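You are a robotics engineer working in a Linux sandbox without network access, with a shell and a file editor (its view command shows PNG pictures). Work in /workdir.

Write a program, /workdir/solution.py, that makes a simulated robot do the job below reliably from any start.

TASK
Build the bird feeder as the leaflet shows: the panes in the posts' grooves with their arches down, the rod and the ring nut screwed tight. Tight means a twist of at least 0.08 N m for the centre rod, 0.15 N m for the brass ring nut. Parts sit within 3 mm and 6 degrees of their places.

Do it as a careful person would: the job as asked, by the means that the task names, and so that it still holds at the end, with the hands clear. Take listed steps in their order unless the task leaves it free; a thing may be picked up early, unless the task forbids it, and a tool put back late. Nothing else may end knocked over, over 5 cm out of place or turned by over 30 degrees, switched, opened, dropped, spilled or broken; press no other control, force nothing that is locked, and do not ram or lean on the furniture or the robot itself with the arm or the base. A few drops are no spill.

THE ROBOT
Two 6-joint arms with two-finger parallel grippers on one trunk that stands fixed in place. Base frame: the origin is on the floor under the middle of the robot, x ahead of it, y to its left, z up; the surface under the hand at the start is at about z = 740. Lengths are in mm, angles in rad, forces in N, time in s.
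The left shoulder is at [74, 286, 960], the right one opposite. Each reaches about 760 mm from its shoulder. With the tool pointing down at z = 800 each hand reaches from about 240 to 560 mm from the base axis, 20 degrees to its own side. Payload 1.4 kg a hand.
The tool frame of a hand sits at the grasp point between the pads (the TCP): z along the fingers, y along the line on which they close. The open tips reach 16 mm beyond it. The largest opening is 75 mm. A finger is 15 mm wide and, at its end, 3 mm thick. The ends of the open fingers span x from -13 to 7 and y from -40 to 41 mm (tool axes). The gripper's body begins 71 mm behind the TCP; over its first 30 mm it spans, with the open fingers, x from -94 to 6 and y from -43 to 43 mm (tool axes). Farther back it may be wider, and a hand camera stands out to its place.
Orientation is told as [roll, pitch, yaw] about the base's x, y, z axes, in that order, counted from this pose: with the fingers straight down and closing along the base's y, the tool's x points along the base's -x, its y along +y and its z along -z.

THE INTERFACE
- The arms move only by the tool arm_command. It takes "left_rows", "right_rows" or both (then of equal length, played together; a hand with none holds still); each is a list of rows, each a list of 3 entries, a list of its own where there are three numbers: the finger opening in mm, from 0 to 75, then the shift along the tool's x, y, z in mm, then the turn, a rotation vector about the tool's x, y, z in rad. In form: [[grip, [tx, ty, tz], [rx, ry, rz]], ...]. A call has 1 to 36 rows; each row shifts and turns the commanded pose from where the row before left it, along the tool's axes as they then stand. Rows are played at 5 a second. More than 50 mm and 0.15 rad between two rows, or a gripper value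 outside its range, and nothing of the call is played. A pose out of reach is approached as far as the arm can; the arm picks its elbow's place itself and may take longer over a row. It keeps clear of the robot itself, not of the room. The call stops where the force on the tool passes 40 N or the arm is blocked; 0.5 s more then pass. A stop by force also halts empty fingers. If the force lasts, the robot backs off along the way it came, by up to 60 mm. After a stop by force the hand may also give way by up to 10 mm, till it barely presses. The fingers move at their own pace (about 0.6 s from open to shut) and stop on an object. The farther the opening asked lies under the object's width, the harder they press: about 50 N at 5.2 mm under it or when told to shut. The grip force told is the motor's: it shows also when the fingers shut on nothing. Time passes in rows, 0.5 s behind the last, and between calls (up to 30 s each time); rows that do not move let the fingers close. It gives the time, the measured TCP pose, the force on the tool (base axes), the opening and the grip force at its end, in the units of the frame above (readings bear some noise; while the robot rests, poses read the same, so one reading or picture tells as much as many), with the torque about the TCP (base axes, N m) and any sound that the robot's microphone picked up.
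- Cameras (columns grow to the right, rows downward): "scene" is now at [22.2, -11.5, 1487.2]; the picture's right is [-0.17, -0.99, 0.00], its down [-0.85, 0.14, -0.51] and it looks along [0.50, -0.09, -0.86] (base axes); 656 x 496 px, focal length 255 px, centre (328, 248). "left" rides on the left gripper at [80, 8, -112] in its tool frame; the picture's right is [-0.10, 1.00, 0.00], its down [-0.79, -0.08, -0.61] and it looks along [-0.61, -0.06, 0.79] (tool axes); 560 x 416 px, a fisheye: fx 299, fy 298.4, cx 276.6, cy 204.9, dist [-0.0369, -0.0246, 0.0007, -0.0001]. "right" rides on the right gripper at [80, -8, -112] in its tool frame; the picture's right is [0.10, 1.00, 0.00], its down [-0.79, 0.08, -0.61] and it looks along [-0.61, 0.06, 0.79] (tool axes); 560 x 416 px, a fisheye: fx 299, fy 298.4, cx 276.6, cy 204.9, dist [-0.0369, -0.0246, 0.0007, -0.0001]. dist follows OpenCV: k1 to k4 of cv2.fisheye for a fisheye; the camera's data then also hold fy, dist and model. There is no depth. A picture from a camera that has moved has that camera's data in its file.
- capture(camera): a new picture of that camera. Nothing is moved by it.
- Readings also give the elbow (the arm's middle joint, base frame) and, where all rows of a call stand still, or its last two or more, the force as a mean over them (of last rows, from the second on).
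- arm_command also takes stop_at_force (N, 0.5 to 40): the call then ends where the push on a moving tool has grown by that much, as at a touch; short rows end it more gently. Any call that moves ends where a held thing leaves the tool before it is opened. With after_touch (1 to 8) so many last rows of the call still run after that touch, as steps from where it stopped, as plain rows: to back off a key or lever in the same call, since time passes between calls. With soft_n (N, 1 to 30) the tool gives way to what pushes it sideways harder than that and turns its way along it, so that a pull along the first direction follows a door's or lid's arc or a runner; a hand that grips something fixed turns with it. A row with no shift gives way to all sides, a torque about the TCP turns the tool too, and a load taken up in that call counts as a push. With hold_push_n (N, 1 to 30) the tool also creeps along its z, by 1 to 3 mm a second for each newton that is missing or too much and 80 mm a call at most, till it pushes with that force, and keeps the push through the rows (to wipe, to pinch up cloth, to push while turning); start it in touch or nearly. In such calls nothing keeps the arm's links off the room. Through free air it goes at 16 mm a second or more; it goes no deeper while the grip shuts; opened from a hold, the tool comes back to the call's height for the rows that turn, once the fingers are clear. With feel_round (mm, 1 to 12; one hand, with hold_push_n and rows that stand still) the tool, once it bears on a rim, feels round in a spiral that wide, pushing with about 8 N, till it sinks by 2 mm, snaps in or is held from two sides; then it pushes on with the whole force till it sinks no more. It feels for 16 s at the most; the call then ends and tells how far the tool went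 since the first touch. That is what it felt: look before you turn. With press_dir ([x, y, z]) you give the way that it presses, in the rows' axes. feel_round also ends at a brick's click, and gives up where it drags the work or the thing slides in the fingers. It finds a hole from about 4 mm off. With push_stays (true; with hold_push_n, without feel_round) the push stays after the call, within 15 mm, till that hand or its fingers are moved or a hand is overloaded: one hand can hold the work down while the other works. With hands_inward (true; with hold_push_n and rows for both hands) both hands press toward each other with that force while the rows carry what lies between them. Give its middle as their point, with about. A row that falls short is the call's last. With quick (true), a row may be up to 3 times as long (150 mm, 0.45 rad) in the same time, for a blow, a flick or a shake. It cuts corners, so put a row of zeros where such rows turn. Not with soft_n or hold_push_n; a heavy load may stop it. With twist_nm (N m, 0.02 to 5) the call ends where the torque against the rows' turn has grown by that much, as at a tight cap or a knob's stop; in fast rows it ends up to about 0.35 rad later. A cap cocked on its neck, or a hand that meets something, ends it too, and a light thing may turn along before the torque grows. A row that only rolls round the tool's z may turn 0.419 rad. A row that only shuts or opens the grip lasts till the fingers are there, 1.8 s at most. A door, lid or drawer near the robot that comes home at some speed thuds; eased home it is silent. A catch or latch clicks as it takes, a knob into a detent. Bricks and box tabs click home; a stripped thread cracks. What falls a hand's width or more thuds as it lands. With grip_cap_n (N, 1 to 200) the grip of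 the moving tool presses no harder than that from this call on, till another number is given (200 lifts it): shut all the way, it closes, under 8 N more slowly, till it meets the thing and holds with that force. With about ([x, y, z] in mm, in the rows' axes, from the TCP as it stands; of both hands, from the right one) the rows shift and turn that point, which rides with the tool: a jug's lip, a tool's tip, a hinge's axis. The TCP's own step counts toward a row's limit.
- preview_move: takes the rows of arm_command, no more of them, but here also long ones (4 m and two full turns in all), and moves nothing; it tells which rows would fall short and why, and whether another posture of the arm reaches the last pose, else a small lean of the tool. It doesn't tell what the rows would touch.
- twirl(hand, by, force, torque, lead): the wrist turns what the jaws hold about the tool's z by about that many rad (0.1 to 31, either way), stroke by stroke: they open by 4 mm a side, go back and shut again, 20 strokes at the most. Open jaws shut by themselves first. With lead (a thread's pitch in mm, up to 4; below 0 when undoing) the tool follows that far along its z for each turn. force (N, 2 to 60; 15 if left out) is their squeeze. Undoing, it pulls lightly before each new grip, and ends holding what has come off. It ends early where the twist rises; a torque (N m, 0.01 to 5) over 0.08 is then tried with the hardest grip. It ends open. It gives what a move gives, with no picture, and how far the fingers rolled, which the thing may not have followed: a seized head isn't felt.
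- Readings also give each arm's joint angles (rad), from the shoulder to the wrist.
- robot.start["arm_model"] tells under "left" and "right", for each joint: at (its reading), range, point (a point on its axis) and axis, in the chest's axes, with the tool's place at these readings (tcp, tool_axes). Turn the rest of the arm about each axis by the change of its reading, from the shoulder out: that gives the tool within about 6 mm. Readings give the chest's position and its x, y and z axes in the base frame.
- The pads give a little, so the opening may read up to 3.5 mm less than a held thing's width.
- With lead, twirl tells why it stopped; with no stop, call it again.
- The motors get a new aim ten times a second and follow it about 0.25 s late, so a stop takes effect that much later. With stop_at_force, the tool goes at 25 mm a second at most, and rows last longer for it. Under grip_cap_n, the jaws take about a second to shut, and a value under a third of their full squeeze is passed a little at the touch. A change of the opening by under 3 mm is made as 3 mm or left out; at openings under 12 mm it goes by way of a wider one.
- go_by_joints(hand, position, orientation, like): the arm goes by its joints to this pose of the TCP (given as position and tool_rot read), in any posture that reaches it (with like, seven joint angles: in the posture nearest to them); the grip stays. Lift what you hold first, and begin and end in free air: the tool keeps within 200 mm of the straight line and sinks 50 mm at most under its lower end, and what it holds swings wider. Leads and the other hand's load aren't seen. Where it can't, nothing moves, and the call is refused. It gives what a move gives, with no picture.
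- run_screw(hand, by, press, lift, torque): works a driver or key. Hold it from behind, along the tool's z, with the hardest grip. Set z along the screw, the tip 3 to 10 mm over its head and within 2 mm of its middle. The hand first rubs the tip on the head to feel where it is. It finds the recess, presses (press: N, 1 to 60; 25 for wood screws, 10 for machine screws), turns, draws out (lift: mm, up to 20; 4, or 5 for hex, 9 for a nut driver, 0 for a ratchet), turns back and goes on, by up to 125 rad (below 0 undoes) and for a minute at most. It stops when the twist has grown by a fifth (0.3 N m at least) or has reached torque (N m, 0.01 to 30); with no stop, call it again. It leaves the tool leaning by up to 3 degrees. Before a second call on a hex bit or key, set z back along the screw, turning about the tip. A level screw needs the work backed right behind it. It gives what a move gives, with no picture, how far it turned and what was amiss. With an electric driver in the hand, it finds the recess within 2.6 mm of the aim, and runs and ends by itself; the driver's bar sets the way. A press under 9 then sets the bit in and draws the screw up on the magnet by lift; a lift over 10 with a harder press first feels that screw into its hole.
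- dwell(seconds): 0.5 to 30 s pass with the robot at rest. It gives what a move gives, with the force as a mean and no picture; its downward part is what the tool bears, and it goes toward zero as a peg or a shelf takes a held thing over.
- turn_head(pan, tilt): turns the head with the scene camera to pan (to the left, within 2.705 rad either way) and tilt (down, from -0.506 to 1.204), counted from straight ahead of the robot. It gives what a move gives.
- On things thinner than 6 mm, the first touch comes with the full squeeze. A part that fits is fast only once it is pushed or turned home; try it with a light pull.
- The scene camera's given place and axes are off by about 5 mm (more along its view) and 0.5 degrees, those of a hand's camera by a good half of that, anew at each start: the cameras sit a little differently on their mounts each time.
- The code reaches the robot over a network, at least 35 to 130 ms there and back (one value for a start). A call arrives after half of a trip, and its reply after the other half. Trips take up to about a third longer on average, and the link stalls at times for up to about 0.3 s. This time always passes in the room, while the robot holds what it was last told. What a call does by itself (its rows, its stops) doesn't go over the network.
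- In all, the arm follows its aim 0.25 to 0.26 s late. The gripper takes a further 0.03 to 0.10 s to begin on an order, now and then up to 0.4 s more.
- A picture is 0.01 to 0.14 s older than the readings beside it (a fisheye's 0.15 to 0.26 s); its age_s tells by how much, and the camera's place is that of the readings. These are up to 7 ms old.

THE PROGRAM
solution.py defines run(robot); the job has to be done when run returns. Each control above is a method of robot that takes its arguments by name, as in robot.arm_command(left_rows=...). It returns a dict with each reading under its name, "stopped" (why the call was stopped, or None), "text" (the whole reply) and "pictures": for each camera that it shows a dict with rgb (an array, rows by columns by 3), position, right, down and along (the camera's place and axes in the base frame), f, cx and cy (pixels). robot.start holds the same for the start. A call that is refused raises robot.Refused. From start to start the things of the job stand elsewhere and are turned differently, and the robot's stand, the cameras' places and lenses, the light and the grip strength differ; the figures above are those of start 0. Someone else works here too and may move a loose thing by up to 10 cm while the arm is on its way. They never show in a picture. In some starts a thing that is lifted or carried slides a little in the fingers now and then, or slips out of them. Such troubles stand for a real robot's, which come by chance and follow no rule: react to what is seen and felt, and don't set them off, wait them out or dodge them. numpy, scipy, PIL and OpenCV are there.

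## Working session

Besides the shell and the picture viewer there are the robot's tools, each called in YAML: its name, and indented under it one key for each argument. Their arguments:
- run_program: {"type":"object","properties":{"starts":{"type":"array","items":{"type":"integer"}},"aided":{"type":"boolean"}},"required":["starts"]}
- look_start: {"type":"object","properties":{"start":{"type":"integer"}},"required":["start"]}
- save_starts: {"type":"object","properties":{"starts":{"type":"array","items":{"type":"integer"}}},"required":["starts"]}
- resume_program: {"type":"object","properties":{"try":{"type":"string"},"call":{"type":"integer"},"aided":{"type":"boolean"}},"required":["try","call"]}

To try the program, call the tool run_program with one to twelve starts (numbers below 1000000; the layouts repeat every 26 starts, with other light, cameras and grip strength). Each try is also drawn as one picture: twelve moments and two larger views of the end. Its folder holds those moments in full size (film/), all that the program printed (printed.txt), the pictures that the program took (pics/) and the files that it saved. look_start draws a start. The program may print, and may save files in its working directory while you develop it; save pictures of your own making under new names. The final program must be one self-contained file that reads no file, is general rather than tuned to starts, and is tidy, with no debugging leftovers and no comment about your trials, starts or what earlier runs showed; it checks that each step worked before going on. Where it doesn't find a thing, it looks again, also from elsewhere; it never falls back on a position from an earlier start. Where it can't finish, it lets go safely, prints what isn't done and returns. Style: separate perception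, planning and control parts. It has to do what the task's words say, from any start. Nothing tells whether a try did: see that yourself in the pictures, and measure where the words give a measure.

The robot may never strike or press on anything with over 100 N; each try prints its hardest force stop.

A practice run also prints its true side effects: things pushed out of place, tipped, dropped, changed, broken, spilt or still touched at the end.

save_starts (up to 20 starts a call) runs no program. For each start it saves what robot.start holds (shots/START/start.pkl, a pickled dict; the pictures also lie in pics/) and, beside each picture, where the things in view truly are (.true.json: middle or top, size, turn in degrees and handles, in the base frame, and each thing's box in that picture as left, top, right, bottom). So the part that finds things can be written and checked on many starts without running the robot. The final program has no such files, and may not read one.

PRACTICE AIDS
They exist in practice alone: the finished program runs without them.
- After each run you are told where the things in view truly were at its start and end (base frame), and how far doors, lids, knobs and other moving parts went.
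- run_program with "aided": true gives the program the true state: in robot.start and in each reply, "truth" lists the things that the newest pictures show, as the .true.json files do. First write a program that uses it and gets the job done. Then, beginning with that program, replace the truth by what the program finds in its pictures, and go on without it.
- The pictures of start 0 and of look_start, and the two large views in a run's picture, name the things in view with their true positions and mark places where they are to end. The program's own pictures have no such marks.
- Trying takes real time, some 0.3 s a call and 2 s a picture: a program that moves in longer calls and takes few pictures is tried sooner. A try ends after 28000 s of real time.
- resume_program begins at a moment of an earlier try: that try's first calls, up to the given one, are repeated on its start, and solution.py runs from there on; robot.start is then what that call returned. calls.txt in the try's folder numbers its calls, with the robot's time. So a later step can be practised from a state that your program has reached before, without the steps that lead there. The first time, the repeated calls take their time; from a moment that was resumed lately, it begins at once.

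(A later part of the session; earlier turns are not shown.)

View /workdir/tmp/o.png

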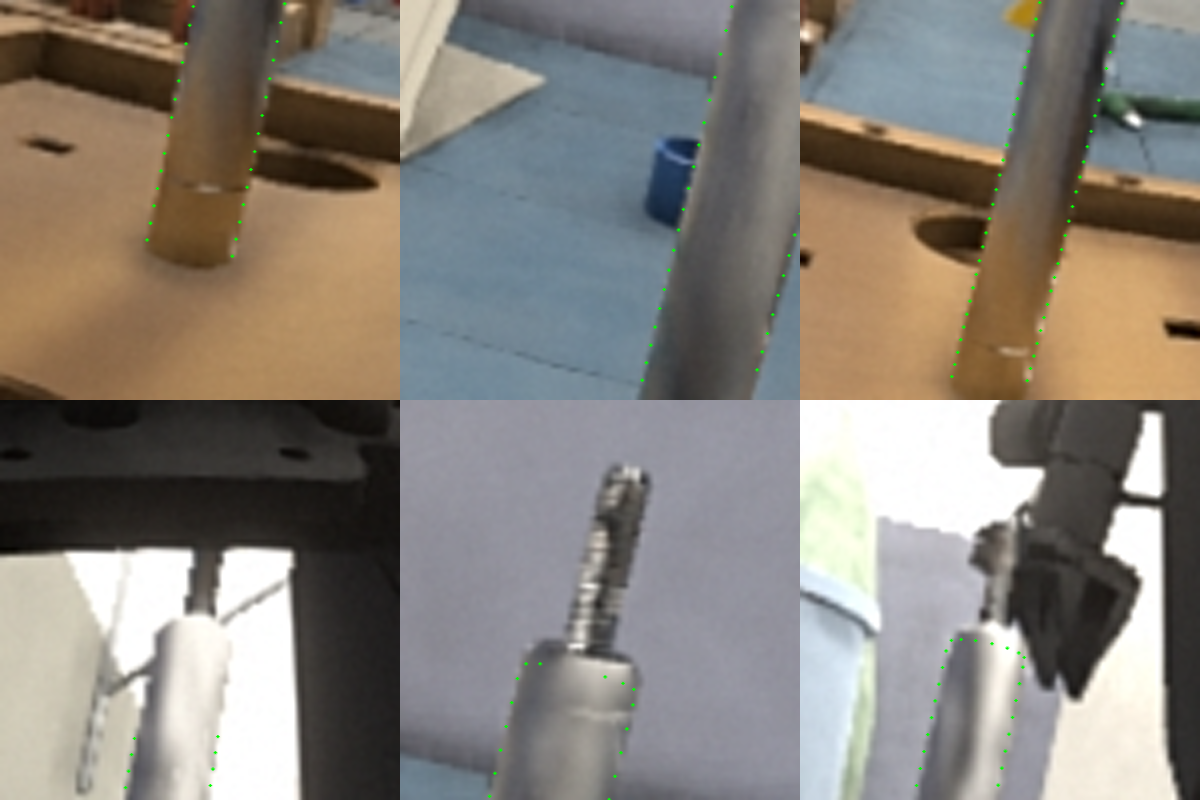

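```bash
cd /workdir; wc -l src/*; cat build.py; cat src/a_geom.py src/b_shape.py src/c_robot.py
```

```text
   141 src/a_geom.py
   154 src/b_shape.py
    51 src/c_robot.py
   253 src/c_things.py
   258 src/d_vision.py
   174 src/e_arm.py
   137 src/f_world.py
   240 src/g_find.py
   207 src/i_route.py
   204 src/j_grasp.py
    72 src/k_site.py
    97 src/m_drive.py
   139 src/n_skills.py
    62 src/o_fit.py
    85 src/p_job.py
  2274 total
import glob,sys
src=''.join(open(f).read() for f in sorted(glob.glob('/workdir/src/[a-z]_*.py')))
for f in sys.argv[1:]: src+='\n\n'+open(f).read()
compile(src,'solution.py','exec')
open('/workdir/solution.py','w').write(src)
"""Builds the bird feeder with two arms, guided by the hand cameras.

The file has five parts: geometry, the shapes of the things, perception, planning, and control with the job's steps.
Lengths are in mm, angles in rad; a pose is a 4 x 4 matrix.
"""
import functools
import itertools
import math
import re

import cv2
import numpy as np
from scipy.sparse.csgraph import dijkstra
from scipy.spatial import ConvexHull
from scipy.spatial.transform import Rotation

cv2.setNumThreads(1)

# ======================================================================================================================
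# Geometry
# ======================================================================================================================

X, Y, Z = np.eye(3)
PI = math.pi
TABLE = 740.0
TOOL_DOWN = np.diag([-1.0, 1.0, -1.0])


def vec(*values):
    return np.array(values, float)


def norm(v):
    return float(np.linalg.norm(v))


def unit(v):
    v = np.asarray(v, float)
    return v / (np.linalg.norm(v, axis=-1, keepdims=True) + 1e-12)


def cross(a, b):
    a, b = np.asarray(a), np.asarray(b)
    return np.stack([a[..., 1] * b[..., 2] - a[..., 2] * b[..., 1], a[..., 2] * b[..., 0] - a[..., 0] * b[..., 2],
                     a[..., 0] * b[..., 1] - a[..., 1] * b[..., 0]], -1)


def wrap(angle, period=2 * PI):
    return (angle + period / 2) % period - period / 2


def rot(v):
    """The rotation matrix of a rotation vector."""
    return cv2.Rodrigues(np.asarray(v, float))[0]


def rotvec(r):
    """The rotation vector of a rotation matrix."""
    w = vec(r[2, 1] - r[1, 2], r[0, 2] - r[2, 0], r[1, 0] - r[0, 1]) / 2
    s, c = norm(w), (r[0, 0] + r[1, 1] + r[2, 2] - 1) / 2
    if c < -0.99:
        return cv2.Rodrigues(np.ascontiguousarray(r[:3, :3]))[0].ravel()
    return w * math.atan2(s, c) / s if s > 1e-9 else w


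def pose(p=(0, 0, 0), r=None):
    t = np.eye(4)
    t[:3, 3] = p
    if r is not None:
        t[:3, :3] = r
    return t


def shift(x, y, z):
    return pose((x, y, z))


def turn(v):
    return pose(r=rot(v))


def flat(x, y, z, yaw):
    return pose((x, y, z), rot(Z * yaw))


def spun(t, pivot, yaw):
    """A pose turned round the upright through a point."""
    return pose(pivot, rot(Z * yaw)) @ pose(-np.asarray(pivot)) @ t


def yaw_of(t):
    return math.atan2(t[1, 0], t[0, 0])


def inv(t):
    return pose(-t[:3, :3].T @ t[:3, 3], t[:3, :3].T)


def inv_all(ts):
    back = np.zeros_like(ts)
    back[..., :3, :3] = np.swapaxes(ts[..., :3, :3], -1, -2)
    back[..., :3, 3:] = -back[..., :3, :3] @ ts[..., :3, 3:]
    back[..., 3, 3] = 1
    return back


def carry(t, points):
    return np.asarray(points, float) @ t[:3, :3].T + t[:3, 3]


def step(v):
    """The pose of a shift v[:3] and a rotation vector v[3:]."""
    return pose(v[:3], rot(v[3:]))


def offset(a, b):
    """The step that leads from pose a to pose b, in a's axes."""
    d = inv(a) @ b
    return np.r_[d[:3, 3], rotvec(d)]


def adjoint(t):
    """Takes a small step at pose t, given in its axes, to the same motion as a step of the frame that t is given in."""
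    a = np.zeros((6, 6))
    a[:3, :3] = a[3:, 3:] = t[:3, :3]
    a[:3, 3:] = cross(t[:3, 3], t[:3, :3].T).T
    return a


def between(a, b, share):
    """The pose so far along the straight way from pose a to pose b."""
    return a @ step(offset(a, b) * share)


def angle_between(a, b):
    return math.atan2(norm(cross(a, b)), float(np.dot(a, b)))


def rotation_onto(a, b):
    """The least rotation that takes direction a to direction b."""
    return rot(unit(cross(a, b)) * angle_between(a, b))


# ======================================================================================================================
# Shapes
# ======================================================================================================================

LIT, BRINK, SKIN, ANY = range(4)


class Shape:
    """A thing's convex solids (for hiding and for collisions) and the edges by which it is found in pictures.

    A LIT edge borders a face that is brighter than what lies beyond it; so does a BRINK, which shows only while the
    next face is turned away. A SKIN edge is an outline with the thing's colour inside, an ANY edge one of any contrast.
    """

    def __init__(self, colour, grain=8.0):
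        self.colour, self.grain = colour, grain
        self.solids, self.rounds, self._edges = [], [], []

    def solid(self, corners):
        corners = np.asarray(corners, float)
        planes = np.unique(ConvexHull(corners).equations.round(5), axis=0)
        self.solids.append((planes, corners, self.grain))

    def line(self, a, b, face, other, kind, pitch=4.0):
        """An edge from a to b between a face and another, both given by their normals."""
        a, b = np.asarray(a, float), np.asarray(b, float)
        n = max(2, round(norm(b - a) / pitch))
        margin = min(0.3, 1.5 / norm(b - a))
        for s in np.linspace(margin, 1 - margin, n):
            self._edges.append(np.r_[a + s * (b - a), unit(b - a), unit(face), unit(other), kind])

    def square(self, x, y, z, half_x, half_y, hole=False, pitch=4.0):
        """The LIT border of a level face, or of a hole in it."""
        for d, e, half, length in ((X, Y, half_x, half_y), (Y, X, half_y, half_x)):
            for s in (-1, 1):
                middle = vec(x, y, z) + s * half * d
                self.line(middle - length * e, middle + length * e, Z, -s * d if hole else s * d, LIT, pitch)

    def mortise(self, x, y, z, half, chamfer):
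        """A square hole with a chamfer in a level face."""
        for (d, e), s in itertools.product(((X, Y), (Y, X)), (-1, 1)):
            low, high = vec(x, y, z - chamfer) + s * half * d, vec(x, y, z) + s * (half + chamfer) * d
            self.line(low - half * e, low + half * e, Z - s * d, -s * d, LIT, 2.4)
            self.line(high - half * e, high + half * e, Z, Z - s * d, BRINK, 2.4)

    def bore(self, t, radius, chamfer=0.0):
        """A round hole in the face that looks along the z of pose t."""
        if chamfer:
            self.circle(t @ shift(0, 0, -chamfer), radius, (-1, 1), (-1, 0), LIT)
            self.circle(t, radius + chamfer, (0, 1), (-1, 1), BRINK)
        else:
            self.circle(t, radius, (0, 1), (-1, 0), LIT)

    def circle(self, t, radius, face, other, kind):
        """A circle round the z of pose t between two faces, their normals given outward and along z."""
        for a in np.linspace(0, 2 * PI, int(np.clip(radius * 2.2 + 0.37, 12, 48)), endpoint=False):
            axes = np.array([t[:3, :3] @ vec(math.cos(a), math.sin(a), 0), t[:3, 2]])
            self._edges.append(np.r_[t[:3, 3] + radius * axes[0], cross(axes[1], axes[0]), unit(face @ axes),
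                                     unit(other @ axes), kind])

    def box(self, low, high, kind=None, pitch=4.0):
        ends = np.sort(np.array([low, high], float), 0)
        self.solid(list(itertools.product(*ends.T)))
        if kind is None:
            return
        for i, j, k in ((0, 1, 2), (1, 2, 0), (2, 0, 1)):
            for sj, sk in itertools.product((0, 1), (0, 1)):
                a, b = ends.copy()
                a[j] = b[j] = ends[sj, j]
                a[k] = b[k] = ends[sk, k]
                self.line(a, b, np.eye(3)[j] * (2 * sj - 1), np.eye(3)[k] * (2 * sk - 1), kind, pitch)

    def cone(self, t, z0, r0, z1, r1, kind=SKIN, ends=(True, True)):
        """A cylinder or a frustum round the z of pose t."""
        a = np.linspace(0, 2 * PI, 12, endpoint=False)
        self.solid(carry(t, np.vstack([np.c_[r * np.cos(a), r * np.sin(a), np.full(12, z)]
                                       for z, r in ((z0, r0), (z1, r1))])))
        if kind is None:
            return
        self.rounds.append((t, z0, r0, z1, r1, kind))
        for shown, z, r, face in zip(ends, (z0, z1), (r0, r1), (-1, 1)):
            if shown:
                self.circle(t @ shift(0, 0, z), r, (0, face), (1, (r0 - r1) / (z1 - z0)), kind)

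    def done(self):
        self.edges = np.array(self._edges).reshape(-1, 13)
        corners = np.vstack([solid[1] for solid in self.solids])
        self.low, self.high = corners.min(0), corners.max(0)
        self.middle = (self.low + self.high) / 2
        self.radius = float(np.linalg.norm(corners - self.middle, axis=1).max())
        most = max(len(solid[0]) for solid in self.solids)
        self.planes = np.array([np.vstack([p] + [p[:1]] * (most - len(p))) for p, _, _ in self.solids])
        self.corners = corners
        return self

    def beads(self):
        """Small balls (x, y, z, radius) spread over the surface; they stand for the shape when it is moved."""
        beads = []
        for _, corners, grain in self.solids:
            points = [corners]
            for a, b, c in corners[ConvexHull(corners).simplices]:
                n = math.ceil(2 * max(norm(b - a), norm(c - a), norm(c - b)) / grain)
                u, v = np.triu_indices(n + 1)
                points.append(a + np.outer(u / n, b - a) + np.outer(1 - v / n, c - a))
            points = np.vstack(points)
            points = points[np.unique(np.floor(points / grain), axis=0, return_index=True)[1]]
            beads.append(np.c_[points, np.full(len(points), 0.35 * grain)])
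        return np.vstack(beads)

    def outline(self, eye):
        """The edges that face an eye: their points, the directions along, outward and off the surface, and kinds."""
        e = self.edges
        sight = unit(eye - e[:, :3])
        face, other = (e[:, 6:9] * sight).sum(1), (e[:, 9:12] * sight).sum(1)
        lit = e[:, 12:] <= BRINK
        shown = np.choose(np.minimum(e[:, 12], 2).astype(int), [face > 0.2, (face > 0.2) & (other < 0), face * other < 0])
        outward = unit(np.where(lit, e[:, 9:12] - e[:, 6:9] * (e[:, 6:9] * e[:, 9:12]).sum(1, keepdims=True),
                                e[:, 6:9] + e[:, 9:12]))
        rows = [np.c_[e[:, :6], outward, np.where(lit, 2 * e[:, 6:9], 0.3 * outward), e[:, 12]][shown]]
        for t, z0, r0, z1, r1, kind in self.rounds:
            x, y, z = carry(inv(t), eye)
            cosine = (r0 + (r1 - r0) * (z - z0) / (z1 - z0)) / (math.hypot(x, y) + 1e-9)
            if abs(cosine) > 0.97:
                continue
            length = math.hypot(z1 - z0, r1 - r0)
            margin = min(0.3, 1.5 / length)
            s = np.linspace(margin, 1 - margin, max(2, round(length / 3)))[:, None]
            for side in (-1, 1):
                a = math.atan2(y, x) + side * math.acos(cosine)
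                out = vec(math.cos(a), math.sin(a), 0)
                p0, p1 = carry(t, [out * r0 + Z * z0, out * r1 + Z * z1])
                out = unit(t[:3, :3] @ (out + Z * (r0 - r1) / (z1 - z0)))
                rest = np.r_[unit(p1 - p0), out, 0.3 * out, kind]
                rows.append(np.c_[p0 + s * (p1 - p0), np.tile(rest, (len(s), 1))])
        rows = np.vstack(rows)
        return rows[:, :3], rows[:, 3:6], rows[:, 6:9], rows[:, 9:12], rows[:, 12].astype(int)

    def hides(self, eye, points, swell=0.0):
        """Which points the solids hide from an eye (all in the shape's frame)."""
        normals, offsets = self.planes[..., :3], self.planes[..., 3]
        start = (normals @ eye + offsets - swell)[..., None]
        slope = normals @ (points - eye).T
        with np.errstate(divide="ignore", invalid="ignore"):
            s = -start / slope
        enter = np.where(slope < 0, s, -np.inf).max(1)
        leave = np.where(slope >= 0, s, np.inf).min(1)
        return ((enter < leave) & (enter < 1) & (leave > 0)).any(0)

    def distance(self, points):
        """A lower bound of each point's distance from the solids (in the shape's frame)."""
        return (self.planes[..., :3] @ points.T + self.planes[..., 3:]).max(1).min(0)


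def finger_shape(side):
    """A finger, with its pad in the plane y = 0."""
    s = Shape("dark")
    sections = [(16, -4.5, 2.5), (-14.5, -29, 6.7), (-51.6, -58, 22.2), (-62, -90, 22.5)]
    for grain, pair in zip((4, 8, 12), zip(sections, sections[1:])):
        s.grain = grain
        s.solid([(x, side * y, z) for z, back, thick in pair for x in (back, 7) for y in (0, thick)])
    outer = [(7, side * 1.6, 14), (7, side * 6.7, -14.5), (7, side * 22.2, -51.6)]
    inner = [(-4.5, 0, 16), (-26.4, side * 0.4, -10), (-40, side * 0.7, -30)]
    for a, b in zip(outer, outer[1:]):
        s.line(a, b, X, side * Y + 0.2 * Z, SKIN, 3)
    for a, b in zip(inner, inner[1:]):
        s.line(a, b, -side * Y, Z - X, SKIN, 3)
    return s.done()


def gripper_shape():
    s = Shape("dark", 11)
    s.box((-94, -43, -98), (7, 43, -62))
    s.grain = 18
    s.cone(shift(-44, 0, 0), -200, 30, -98, 30, None)
    return s.done()


def camera_shape(side):
    """A hand camera's case and bracket, in the tool's frame."""
    s = Shape("dark", 10)
    case = pose((82, side * 8, -114.5), rot(Y * -0.66))
    s.solid(carry(case, list(itertools.product((-12, 12), (-12, 12), (-22, 0)))))
    s.solid([(x, y + dy, z + dz) for x, y, z in ((-16, 0, -124), (85, side * 8, -124))
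             for dy in (-6, 6) for dz in (-6, 6)])
    return s.done()


def limb_shape(*rods):
    """A link of an arm, made of round rods, each given by its two ends and its radius."""
    s = Shape("dark", 26)
    for a, b, radius in rods:
        s.cone(pose(a, rotation_onto(Z, vec(*b) - a)), 0, radius, norm(vec(*b) - a), radius, None)
    return s.done()


def plate_shape():
    """The plate that the arms stand on, with their feet."""
    s = Shape("dark")
    s.box((-200, -440, 787), (164, 440, 857))
    for side in (-1, 1):
        s.cone(shift(60, side * 300, 0), 857, 50, 900, 50, None)
    return s.done()
```

```bash
cd /workdir; cat src/c_things.py src/d_vision.py
```

```text
# Each part's origin is the middle of the face that it sits on when it is built in; z is up.
FLOOR, RIM, RECESS, BASE_STUD = 25.0, 39.0, 10.0, 10.0
POST_LENGTH, TENON, POST_AT = 100.0, 10.0, 45.0
ROD_LENGTH, ROD_STUD = 160.0, 26.0
FRAME_HEIGHT, ROOF_HEIGHT, ROOF_PLUG, WASHER_HEIGHT, PIN = 12.0, 53.5, 8.0, 9.5, 11.0
EAVE = FLOOR + POST_LENGTH + FRAME_HEIGHT
RIDGE, SHOULDER, TIP = EAVE + ROOF_HEIGHT, FLOOR + ROD_LENGTH, FLOOR + ROD_LENGTH + ROD_STUD
UPRIGHT, LYING = 0.0, PI / 2
SIDES = (-1, 1)
CORNERS = tuple(itertools.product(SIDES, SIDES))


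def base_shape():
    s = Shape("wood", 14)
    s.box((-120, -90, 0), (120, 90, FLOOR))
    s.cone(pose(), FLOOR, 3, FLOOR + BASE_STUD, 3, None)
    for k in SIDES:
        s.box((-120, k * 76, FLOOR), (120, k * 90, RIM))
        s.box((k * 106, -90, FLOOR), (k * 120, 90, RIM))
        s.bore(shift(k * 82, 0, FLOOR), 18.8, 1.0)
    for k, m in CORNERS:
        s.bore(shift(k * 113, m * 35, RIM), 3.5, 1.0)
        s.bore(shift(k * 35, m * 83, RIM), 3.5, 1.0)
        s.mortise(k * POST_AT, m * POST_AT, FLOOR, 4.7, 1.0)
    s.square(0, 0, RIM, 120, 90, pitch=7.7)
    s.square(0, 0, RIM, 106, 76, True, pitch=7.7)
    return s.done()


def holder_shape(long, wide, high, holes=(), bore=0.0, chamfer=0.0):
    """A wooden holder that is screwed to the table."""
    s = Shape("wood")
    s.box((-long, -wide, 0), (long, wide, high))
    s.square(0, 0, high, long, wide, pitch=5.1)
    for x, y in holes:
        s.bore(shift(x, y, high), bore, chamfer)
    return s.done()


def rod_shape(radius=6.85, length=ROD_LENGTH):
    s = Shape("steel", 5)
    s.cone(pose(), 0, radius, length, radius, ANY)
    s.cone(pose(), length, 3, length + ROD_STUD, 3, None)
    return s.done()


def cone_shape():
    s = Shape("yellow")
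    s.cone(pose(), 0, 31.3, 24, 13, ends=(True, False))
    s.cone(pose(), 24, 13, 37.7, 13, ends=(False, True))
    s.bore(shift(0, 0, 37.7), 7.6)
    return s.done()


def cup_shape(radius=17.4, high=33.6, inner=15.3):
    s = Shape("blue")
    s.cone(pose(), 0, radius, high, radius)
    s.bore(shift(0, 0, high), inner)
    return s.done()


def post_shape(half=7.85):
    """A post; its grooves face along +x and +y."""
    s = Shape("red", 5)
    s.box((-half, -half, 0), (half, half, POST_LENGTH), SKIN, 3.1)
    s.box((-3.9, -3.9, 0.7 - TENON), (3.9, 3.9, 0), SKIN, 2.3)
    s.box((-3.9, -3.9, POST_LENGTH), (3.9, 3.9, POST_LENGTH + TENON - 0.7), SKIN, 2.3)
    for (d, e), k in itertools.product(((X, Y), (Y, X)), SIDES):
        foot = half * d + 2.2 * k * e
        s.line(foot + 2 * Z, foot + (POST_LENGTH - 14) * Z, d, -k * e, LIT, 5.3)
    return s.done()


def pane_shape():
    s = Shape("glass", 6)
    s.box((-40, -1.5, 0), (40, 1.5, 98), SKIN, 3.1)
    return s.done()


def frame_shape():
    s = Shape("wood")
    for k in SIDES:
        s.box((-58, k * 30, 0), (58, k * 58, FRAME_HEIGHT))
        s.box((k * 30, -58, 0), (k * 58, 58, FRAME_HEIGHT))
    s.square(0, 0, FRAME_HEIGHT, 58, 58, pitch=5.1)
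    s.square(0, 0, FRAME_HEIGHT, 30, 30, True, 5.1)
    for k, m in CORNERS:
        s.mortise(k * POST_AT, m * POST_AT, FRAME_HEIGHT, 4.7, 0.9)
    return s.done()


def perch_shape(half=49.0, radius=6.0, high=20.0, leg=5.15):
    s = Shape("green", 5)
    s.cone(pose(Z * high, rot(Y * PI / 2)), -half, radius, half, radius)
    for k in SIDES:
        s.cone(shift(k * 35, 0, 0), 0, leg, high - radius, leg, ends=(True, False))
        s.cone(shift(k * 35, 0, 0), -PIN, 3, 0, 3, None)
    return s.done()


def roof_shape():
    s = Shape("green", 12)
    rings = [[(k * r, m * r, z) for k, m in ((1, 1), (-1, 1), (-1, -1), (1, -1))]
             for r, z in ((80, 0), (80, 3.5), (12, 38.7))]
    s.solid(np.vstack(rings))
    s.box((-29, -29, -ROOF_PLUG), (29, 29, 0))
    slopes = [rot(Z * i * PI / 2) @ vec(35.2, 0, 68) for i in range(5)]
    for i in range(4):
        s.line(rings[0][i - 1], rings[0][i], -Z, slopes[i] * (1, 1, 0), SKIN, 5.1)
        s.line(rings[1][i - 1], rings[1][i], slopes[i], slopes[i] * (1, 1, 0), SKIN, 5.1)
        s.line(rings[1][i], rings[2][i], slopes[i], slopes[i + 1], SKIN, 5.1)
    s.grain = 5
    s.cone(pose(), 38.7, 13.75, ROOF_HEIGHT, 13.75, ANY, (False, True))
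    s.bore(shift(0, 0, ROOF_HEIGHT), 7.8)
    return s.done()


def washer_shape(radius=16.8, high=WASHER_HEIGHT):
    s = Shape("copper", 5)
    s.cone(pose(), 0, radius, high, radius)
    s.bore(shift(0, 0, high), 3.5)
    return s.done()


def nut_shape(radius=12.4, high=17.6, middle=31.0, ring=11.0, wire=2.2):
    """The ring nut; its ring lies in the plane y = 0."""
    s = Shape("brass", 5)
    s.cone(pose(), 0, radius, high, radius)
    s.bore(turn(X * PI), 3.2)
    centres = [vec(ring * math.sin(a), 0, middle + ring * math.cos(a)) for a in np.arange(13) * PI / 6]
    for a, b in zip(centres, centres[1:]):
        s.cone(pose(a, rotation_onto(Z, b - a)), 0, wire, norm(b - a), wire, ends=(False, False))
    return s.done()


def joined_shape(shape, poses):
    """The solids of several like things as one shape."""
    s = Shape(shape.colour)
    for t, (_, corners, _) in itertools.product(poses, shape.solids):
        s.solid(carry(t, corners))
    return s.done()


def zone_shape(low, high):
    s = Shape("dark")
    s.box(low, high)
    return s.done()


class Kind:
    """What is known of a sort of thing beforehand: its shape, how it may lie, and how it may be gripped.

    folds tells in how many steps round its z it looks the same (0: in any). It comes straight down to its seat from
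    the height entry, may catch at the heights in catches, and is let go at the height fall. A rest is a pose in which
    it stays on the table, and the turn after which that looks the same; the first is the usual one.
    """

    def __init__(self, name, shape, folds, catches=(), entry=0.0, fall=0.0, squeeze=200.0, rests=(UPRIGHT,)):
        self.name, self.shape, self.folds = name, shape, folds
        self.catches, self.entry, self.fall, self.squeeze = catches, max((entry, *catches)), fall, squeeze
        self.spins = np.array([turn(Z * a) for a in np.linspace(0, 2 * PI, folds or 24, endpoint=False)])
        self.rests = [(self.resting(turn(X * tip)), 2 * PI if tip else folds and 2 * PI / folds) for tip in rests]
        self.grasps, self.widths, self.costs = np.zeros((0, 4, 4)), np.zeros(0), np.zeros(0)

    def resting(self, t):
        return shift(0, 0, -carry(t, self.shape.corners)[:, 2].min()) @ t

    def pinch(self, point, closing, way, width, depth, tilts, cost=0.0):
        """Adds grasps: the pads close on a point that lies so deep beyond the TCP; the way in is tilted round them."""
        for tilt in tilts:
            along = rot(np.multiply(closing, tilt)) @ way
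            tool = pose(point, np.c_[cross(closing, along), closing, along]) @ shift(2, 0, -depth)
            self.grasps = np.concatenate([self.grasps, [tool]])
            self.widths, self.costs = np.r_[self.widths, width], np.r_[self.costs, cost + 0.3 * min(abs(tilt), 1)]


def fan(most, pitch=0.2):
    return np.arange(-most, most + 1e-6, pitch)


BASE = Kind("base", base_shape(), 2)
for along, sign in itertools.product((-55, 0, 55), SIDES):
    BASE.pinch((along, 83, 34), sign * Y, -Z, 14, 10, fan(0.9, 0.3), abs(along) / 150)
    BASE.pinch((113, 0.6 * along, 34), sign * X, -Z, 14, 10, fan(0.9, 0.3), 0.2 + abs(along) / 150)

ROD = Kind("rod", rod_shape(), 0, (BASE_STUD,), rests=[LYING])
for height, extra in ((146, 0), (115, 0.1), (80, 0.2), (40, 0.6)):
    ROD.pinch((0, 0, height), X, -Z, 14, 2 if height > 100 else 12, fan(1.6), extra)
ROD.costs += 1.5 * np.arccos(-ROD.grasps[:, 2, 2])

CONE = Kind("cone", cone_shape(), 0, (ROD_LENGTH,), ROD_LENGTH + ROD_STUD, 15.0, rests=[UPRIGHT, 2.03])
CONE.pinch((0, 0, 31), X, -Z, 26, 10, fan(1.5, 0.15))

CUP = Kind("cup", cup_shape(), 0, (RECESS,), squeeze=20.0, rests=[UPRIGHT, LYING])
CUP.pinch((0, 0, 25), X, -Z, 36, 8, fan(1.6))

POST = Kind("post", post_shape(), 1, (TENON,), rests=[LYING])
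for closing, (height, extra) in itertools.product((X, Y, -X, -Y), ((84, 0), (50, 0.3))):
    POST.pinch((0, 0, height), closing, -Z, 16, 2 if height > 60 else 9, fan(1.6), extra)

PANE = Kind("pane", pane_shape(), 2, (POST_LENGTH,), POST_LENGTH + TENON, 8.0, rests=[LYING])
for across in (-24, -12, 0, 12, 24):
    PANE.pinch((across, 0, 90), Y, -Z, 3, 9, fan(1.05, 0.15), abs(across) / 100)
for across, height in itertools.product((-28, 28), (25, 55)):
    PANE.pinch((across, 0, height), Y, -np.sign(across) * X, 3, 6, fan(0.6, 0.3), 0.4)

FRAME = Kind("frame", frame_shape(), 4, (TENON,), ROD_LENGTH + ROD_STUD - POST_LENGTH)
for along, sign in itertools.product((-15, 0, 15), SIDES):
    FRAME.pinch((44, along, 7.5), sign * X, -Z, 28, 12, fan(0.9, 0.15), abs(along) / 150)

PERCH = Kind("perch", perch_shape(), 2, (PIN,), rests=[LYING - 0.04])
for along, angle in itertools.product((-17, 0, 17), np.radians((-90, -45, -30, -18, 0, 18, 30, 45, 90))):
    closing, way = rot(X * angle) @ Y, rot(X * angle) @ -Z
    PERCH.pinch((along, 0, 20), closing, way, 12, 13 if abs(angle) > 1 else 10, fan(0.8), abs(along) / 100)

ROOF = Kind("roof", roof_shape(), 4, (SHOULDER + ROOF_PLUG - EAVE, ROOF_PLUG), TIP + ROOF_PLUG - EAVE)
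for angle in np.radians((0, 22.5, 45, 67.5)):
    ROOF.pinch((0, 0, 47), rot(Z * angle) @ X, -Z, 28, 11, fan(0.8))

WASHER = Kind("washer", washer_shape(), 0, (TIP - RIDGE,))
WASHER.pinch((0, 0, 6.5), X, -Z, 34, 12.5, fan(0.8, 0.1))

NUT = Kind("nut", nut_shape(), 2, (TIP - RIDGE - WASHER_HEIGHT,), rests=[LYING, UPRIGHT])
NUT.pinch((0, 0, 9), X, -Z, 25, 10, fan(2.4))
NUT.pinch((0, 0, 9), Y, -Z, 25, 10, fan(2.4))
NUT.pinch((0, 0, 33), Y, -Z, 4.4, 4, fan(1.6))

PERCH_BLOCK = Kind("perch block", holder_shape(85, 55, 17, itertools.product(43 * (np.arange(4) - 1.5), (-35, 35)),
                                               3.9, 0.6), 2)
POST_RACK = Kind("post rack", holder_shape(85.5, 17, 16), 2)
PANE_RACK = Kind("pane rack", holder_shape(75, 48, 28), 2)
ROD_BLOCK = Kind("rod block", holder_shape(22, 22, 43, [(0, 0)], 8.6), 4)

# What each holder holds, how deep, and where.
STOCK = {POST_RACK: (POST, TENON, [flat(46 * i - 69, 0, 16, PI / 2) for i in range(4)]),
         PANE_RACK: (PANE, 24.0, [flat(40 * i - 60, 0, 4, PI / 2) for i in range(4)]),
         ROD_BLOCK: (ROD, 39.0, [shift(0, 0, 4)])}
PERCH_SLOTS = [flat(43 * (i - 1.5), 0, 17, PI / 2) for i in range(4)]

# The parts' places on the base, in the leaflet's order.
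QUARTERS = [turn(Z * i * PI / 2) for i in range(4)]
SEATS = {ROD: [shift(0, 0, FLOOR)],
         CONE: [shift(0, 0, FLOOR)],
         CUP: [shift(k * 82, 0, FLOOR - RECESS) for k in SIDES],
         POST: [quarter @ shift(-POST_AT, -POST_AT, FLOOR) for quarter in QUARTERS],
         PANE: [quarter @ shift(0, POST_AT, FLOOR) for quarter in QUARTERS],
         FRAME: [shift(0, 0, FLOOR + POST_LENGTH)],
         PERCH: [quarter @ shift(0, 113 if i % 2 else 83, RIM) for i, quarter in enumerate(QUARTERS)],
         ROOF: [shift(0, 0, EAVE)],
         WASHER: [shift(0, 0, RIDGE)],
         NUT: [shift(0, 0, RIDGE + WASHER_HEIGHT)]}


# ======================================================================================================================
# Perception: pictures, edges and the fitting of poses
# ======================================================================================================================

class Node:
    """A pose that hangs on a parent's; with a shape it is a thing that can be seen and hit."""

    def __init__(self, t, parent=None, shape=None, name=""):
        self.t, self.parent, self.shape, self.name = t, parent, shape, name

    def world(self):
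        return self.t if self.parent is None else self.parent.world() @ self.t

    def hangs_on(self, other):
        return self is other or (self.parent is not None and self.parent.hangs_on(other))


def relative(node, reference):
    """A node's pose in the frame of another, or of the room."""
    return node.world() if reference is None else inv(reference.world()) @ node.world()


def camera_pose(picture):
    u, _, vt = np.linalg.svd(np.stack([picture["right"], picture["down"], picture["along"]], 1))
    return pose(picture["position"], u @ vt)


class View:
    """One picture and the camera's node (x right, y down, z along)."""

    def __init__(self, picture, node):
        self.node = node
        self.rgb = picture["rgb"].astype(np.float32)
        self.focal = vec(picture["f"], picture.get("fy", picture["f"]))
        self.centre = vec(picture["cx"], picture["cy"])
        self.dist = np.array(picture["dist"], float) if picture.get("model") == "fisheye" else None
        self.size = np.array(self.rgb.shape[1::-1])

    def _stretch(self, angle):
        a2, k = angle * angle, self.dist
        return 1 + a2 * (k[0] + a2 * (k[1] + a2 * (k[2] + a2 * k[3])))

    def pixels(self, c):
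        """Where points, given in the camera's axes, show."""
        if self.dist is None:
            return c[..., :2] / np.maximum(c[..., 2:], 1e-3) * self.focal + self.centre
        r = np.hypot(c[..., :1], c[..., 1:2]) + 1e-9
        angle = np.minimum(np.arctan2(r, c[..., 2:]), 1.4)
        return c[..., :2] * (angle * self._stretch(angle) / r) * self.focal + self.centre

    def project(self, points):
        return self.pixels(carry(inv(self.node.world()), points))

    def rays(self, pixels):
        xy = (np.asarray(pixels, float) - self.centre) / self.focal
        depth = np.ones_like(xy[..., :1])
        if self.dist is not None:
            r = np.linalg.norm(xy, axis=-1, keepdims=True) + 1e-9
            angle = r
            for _ in range(10):
                angle = r / self._stretch(angle)
            xy, depth = xy * np.sin(angle) / r, np.cos(angle)
        return unit(np.concatenate([xy, depth], -1)) @ self.node.world()[:3, :3].T

    def eye(self):
        return self.node.world()[:3, 3]

    def on_level(self, pixels, z):
        rays, eye = self.rays(pixels), self.eye()
        return eye + rays * (z - eye[2]) / np.minimum(rays[..., 2:], -1e-3)

    def inside(self, pixels, margin=4):
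        within = ((pixels > margin) & (pixels < self.size - 1 - margin)).all(-1)
        if self.dist is not None:
            within &= np.linalg.norm((pixels - self.centre) / self.focal, axis=-1) < 0.9
        return within

    def sample(self, pixels):
        return cv2.remap(self.rgb, pixels.astype(np.float32), None, cv2.INTER_LINEAR, borderMode=cv2.BORDER_REPLICATE)


def likeness(rgb, colour):
    """A value that is higher on a thing of this colour than on what may lie behind it."""
    r, g, b = np.moveaxis(np.log(rgb + 12.0), -1, 0)
    if colour in ("wood", "copper"):
        return r - b
    if colour == "red":
        return 2 * (r - g)
    if colour == "green":
        return 2 * g - r - b - np.abs(r - b) * 0.5
    if colour == "glass":
        return 2 * (g - r) - 2 * np.maximum(b - g, 0)
    if colour in ("yellow", "brass"):
        return (r + g) / 2 - b
    if colour == "blue":
        return b - r
    return -(r + g + b) / 3


class Trace:
    """The visible edge points of one thing in one view, and the edges that the picture has near them."""

    def __init__(self, view, thing, others):
        self.view, self.thing = view, thing
        t, eye = thing.world(), view.eye()
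        points, along, outward, off, kind = thing.shape.outline(carry(inv(t), eye))
        world = carry(t, points)
        pixels = view.project(world)
        tangent = view.project(world + along @ t[:3, :3].T) - pixels
        out = view.project(world + outward @ t[:3, :3].T) - pixels
        normal = unit(tangent[:, ::-1] * (1, -1))
        normal *= np.where((normal * out).sum(1) < 0, -1, 1)[:, None]
        scale = view.focal[0] / np.linalg.norm(world - eye, axis=1)
        keep = view.inside(pixels) & (np.linalg.norm(tangent, axis=1) > 0.25 * scale)
        lifted = world + unit(eye - world) * 1.2 + off @ t[:3, :3].T
        for other in others:
            back = inv(other.world())
            if keep.any() and in_front(other.shape, carry(back, eye), carry(back, lifted[keep])):
                swell = 0.0 if other is thing else 1.0
                keep[keep] = ~other.shape.hides(carry(back, eye), carry(back, lifted[keep]), swell)
        self.points, self.kind, self.normal, self.pixels = points[keep], kind[keep], normal[keep], pixels[keep]
        self.found, self.strength = self.pixels.copy(), np.zeros(len(self.points))

    def responses(self, reach):
        """How much each place on each point's normal, in half pixels, looks like that point's edge."""
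        s = np.arange(-2 * reach - 6, 2 * reach + 7) / 2
        rgb = self.view.sample(self.pixels[:, None] + s[None, :, None] * self.normal[:, None])
        change = rgb[:, 4:-8] - rgb[:, 8:-4]
        contrast = np.sqrt((change ** 2).mean(2))
        like = likeness(rgb, self.thing.shape.colour)
        agrees = np.clip((like[:, 2:-10] - like[:, 10:-2]) / 0.2, 0, 1)
        lit = change[..., 0] if self.thing.shape.colour == "wood" else change.mean(2)
        kind = self.kind[:, None]
        slope = np.where(kind <= BRINK, np.maximum(lit, 0), contrast)
        return s[6:-6], slope, slope / (slope + 15) * np.where(kind == SKIN, agrees, 1)

    def search(self, reach):
        if not len(self.points):
            return
        s, slope, score = self.responses(reach)
        peak = (slope[:, 1:-1] >= slope[:, :-2]) & (slope[:, 1:-1] > slope[:, 2:]) & (slope[:, 1:-1] > 5)
        score = score[:, 1:-1] * peak
        best = (score * np.exp(-0.7 * (s[1:-1] / reach) ** 2)).argmax(1)
        rows = np.arange(len(best))
        a, b, c = (slope[rows, best + k] for k in range(3))
        at = s[best + 1] + np.clip(0.25 * (a - c) / np.minimum(a - 2 * b + c, -1e-6), -0.25, 0.25)
        self.found = self.pixels + at[:, None] * self.normal
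        self.strength = np.where(score[rows, best] > 0.2, score[rows, best], 0)

    def misfit(self):
        now = self.view.project(carry(self.thing.world(), self.points))
        return ((self.found - now) * self.normal).sum(1)

    def share(self, tolerance=1.0):
        """The share of the visible edge points that have an edge at their place."""
        return float(((np.abs(self.misfit()) < tolerance) & (self.strength > 0)).sum()) / max(len(self.points), 1)

    def gradient(self):
        """The world points and how their misfit falls as they move."""
        world = carry(self.thing.world(), self.points)
        moved = self.view.project(world[:, None] + np.vstack([np.zeros(3), 0.1 * np.eye(3)]))
        return world, ((moved[:, 1:] - moved[:, :1]) * self.normal[:, None]).sum(2) / 0.1


def in_front(shape, eye, points):
    """Whether a shape's bounding ball meets any line of sight."""
    sight = points - eye
    s = np.clip(sight @ (shape.middle - eye) / (sight ** 2).sum(1), 0, 1)
    return bool((np.linalg.norm(eye + s[:, None] * sight - shape.middle, axis=1) < shape.radius + 2).any())


class Belief:
    """What is known of a node's pose beforehand: its present value, with a spread along and round its own axes."""

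    def __init__(self, node, spread):
        self.node, self.mean = node, node.t.copy()
        spread = np.asarray(spread, float)
        self.weight = np.diag(spread ** -2.0) if spread.ndim == 1 else np.linalg.inv(spread)
        self.covariance = np.linalg.inv(self.weight)


def adjust(traces, beliefs, tolerance, rounds=3):
    """Moves the believed nodes till the edge points lie on the edges found; gives the pictures' weight matrix."""
    n = 6 * len(beliefs)
    for _ in range(rounds):
        seen, pull = np.zeros((n, n)), np.zeros(n)
        for trace in traces:
            if not len(trace.points):
                continue
            misfit, (world, gradient) = trace.misfit(), trace.gradient()
            weight = trace.strength * np.maximum(1 - (misfit / tolerance) ** 2, 0) ** 2 / max(0.3 * tolerance, 0.5) ** 2
            jacobian = np.zeros((len(misfit), n))
            for i, belief in enumerate(beliefs):
                sign = int(trace.thing.hangs_on(belief.node)) - int(trace.view.node.hangs_on(belief.node))
                if sign:
                    t = belief.node.world()
                    jacobian[:, 6 * i:6 * i + 3] = sign * gradient @ t[:3, :3]
                    jacobian[:, 6 * i + 3:6 * i + 6] = sign * cross(world - t[:3, 3], gradient) @ t[:3, :3]
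            seen += jacobian.T @ (jacobian * weight[:, None])
            pull += jacobian.T @ (weight * misfit)
        total = seen.copy()
        for i, belief in enumerate(beliefs):
            part = slice(6 * i, 6 * i + 6)
            total[part, part] += belief.weight
            pull[part] -= belief.weight @ offset(belief.mean, belief.node.t)
        covariance = np.linalg.inv(total)
        for i, belief in enumerate(beliefs):
            part = slice(6 * i, 6 * i + 6)
            belief.node.t = belief.node.t @ step((covariance @ pull)[part])
            belief.covariance = covariance[part, part]
    return seen


def fit(pairs, beliefs, others, reaches=(6, 4, 2)):
    """Fits the believed nodes to the (view, thing) pairs, searching ever nearer; gives the traces and their weight."""
    for reach in reaches:
        traces = [Trace(view, thing, others) for view, thing in pairs]
        for trace in traces:
            trace.search(reach)
        adjust(traces, beliefs, 1.2 * reach, 2)
        seen = adjust(traces, beliefs, max(0.6 * reach, 1.3), 2)
    return traces, seen


def best_slide(traces, reach, turns=(0.0,)):
    """The slide and turn in the picture that lay the traces best on edges: (score, slide, turn, pivot)."""
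    traces = [trace for trace in traces if len(trace.points)]
    pixels = np.vstack([trace.pixels for trace in traces])
    normal = np.vstack([trace.normal for trace in traces])
    pivot = pixels.mean(0)
    lever = ((pixels - pivot)[:, ::-1] * (-1, 1) * normal).sum(1)
    wide = int(1.42 * reach + np.abs(lever).max() * max(turns) + 2)
    score = np.vstack([trace.responses(wide)[2] for trace in traces]).astype(np.float32)
    score = cv2.blur(cv2.dilate(score, np.ones((1, 3), np.uint8)), (5, 1))
    slides = np.array(list(itertools.product(np.arange(-reach, reach + 0.1, max(1.0, reach / 14)), repeat=2)))
    rows = np.arange(0, len(pixels), len(pixels) // 300 + 1)
    best = (-1.0, None, 0.0, pivot)
    for angle in turns:
        at = np.rint(2 * (slides @ normal[rows].T + angle * lever[rows] + wide)).astype(int)
        total = score[rows, at].mean(1) * (1 - 0.1 * (slides ** 2).sum(1) / reach ** 2)
        if total.max() > best[0]:
            best = (float(total.max()), slides[total.argmax()], angle, pivot)
    return best


def slide_into_place(view, things, beliefs, others, reach, turns=(0.0,)):
    """A first, coarse fit: moves the believed nodes so that the things slide onto the edges that suit them best."""
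    traces = [Trace(view, thing, others) for thing in things]
    if sum(len(trace.points) for trace in traces) < 8:
        return 0.0
    score, slide, angle, pivot = best_slide(traces, reach, turns)
    for trace in traces:
        trace.found = trace.pixels + slide + angle * (trace.pixels - pivot)[:, ::-1] * (-1, 1)
        trace.strength[:] = 100.0
    adjust(traces, beliefs, 4.0 * reach + 20)
    return score
```

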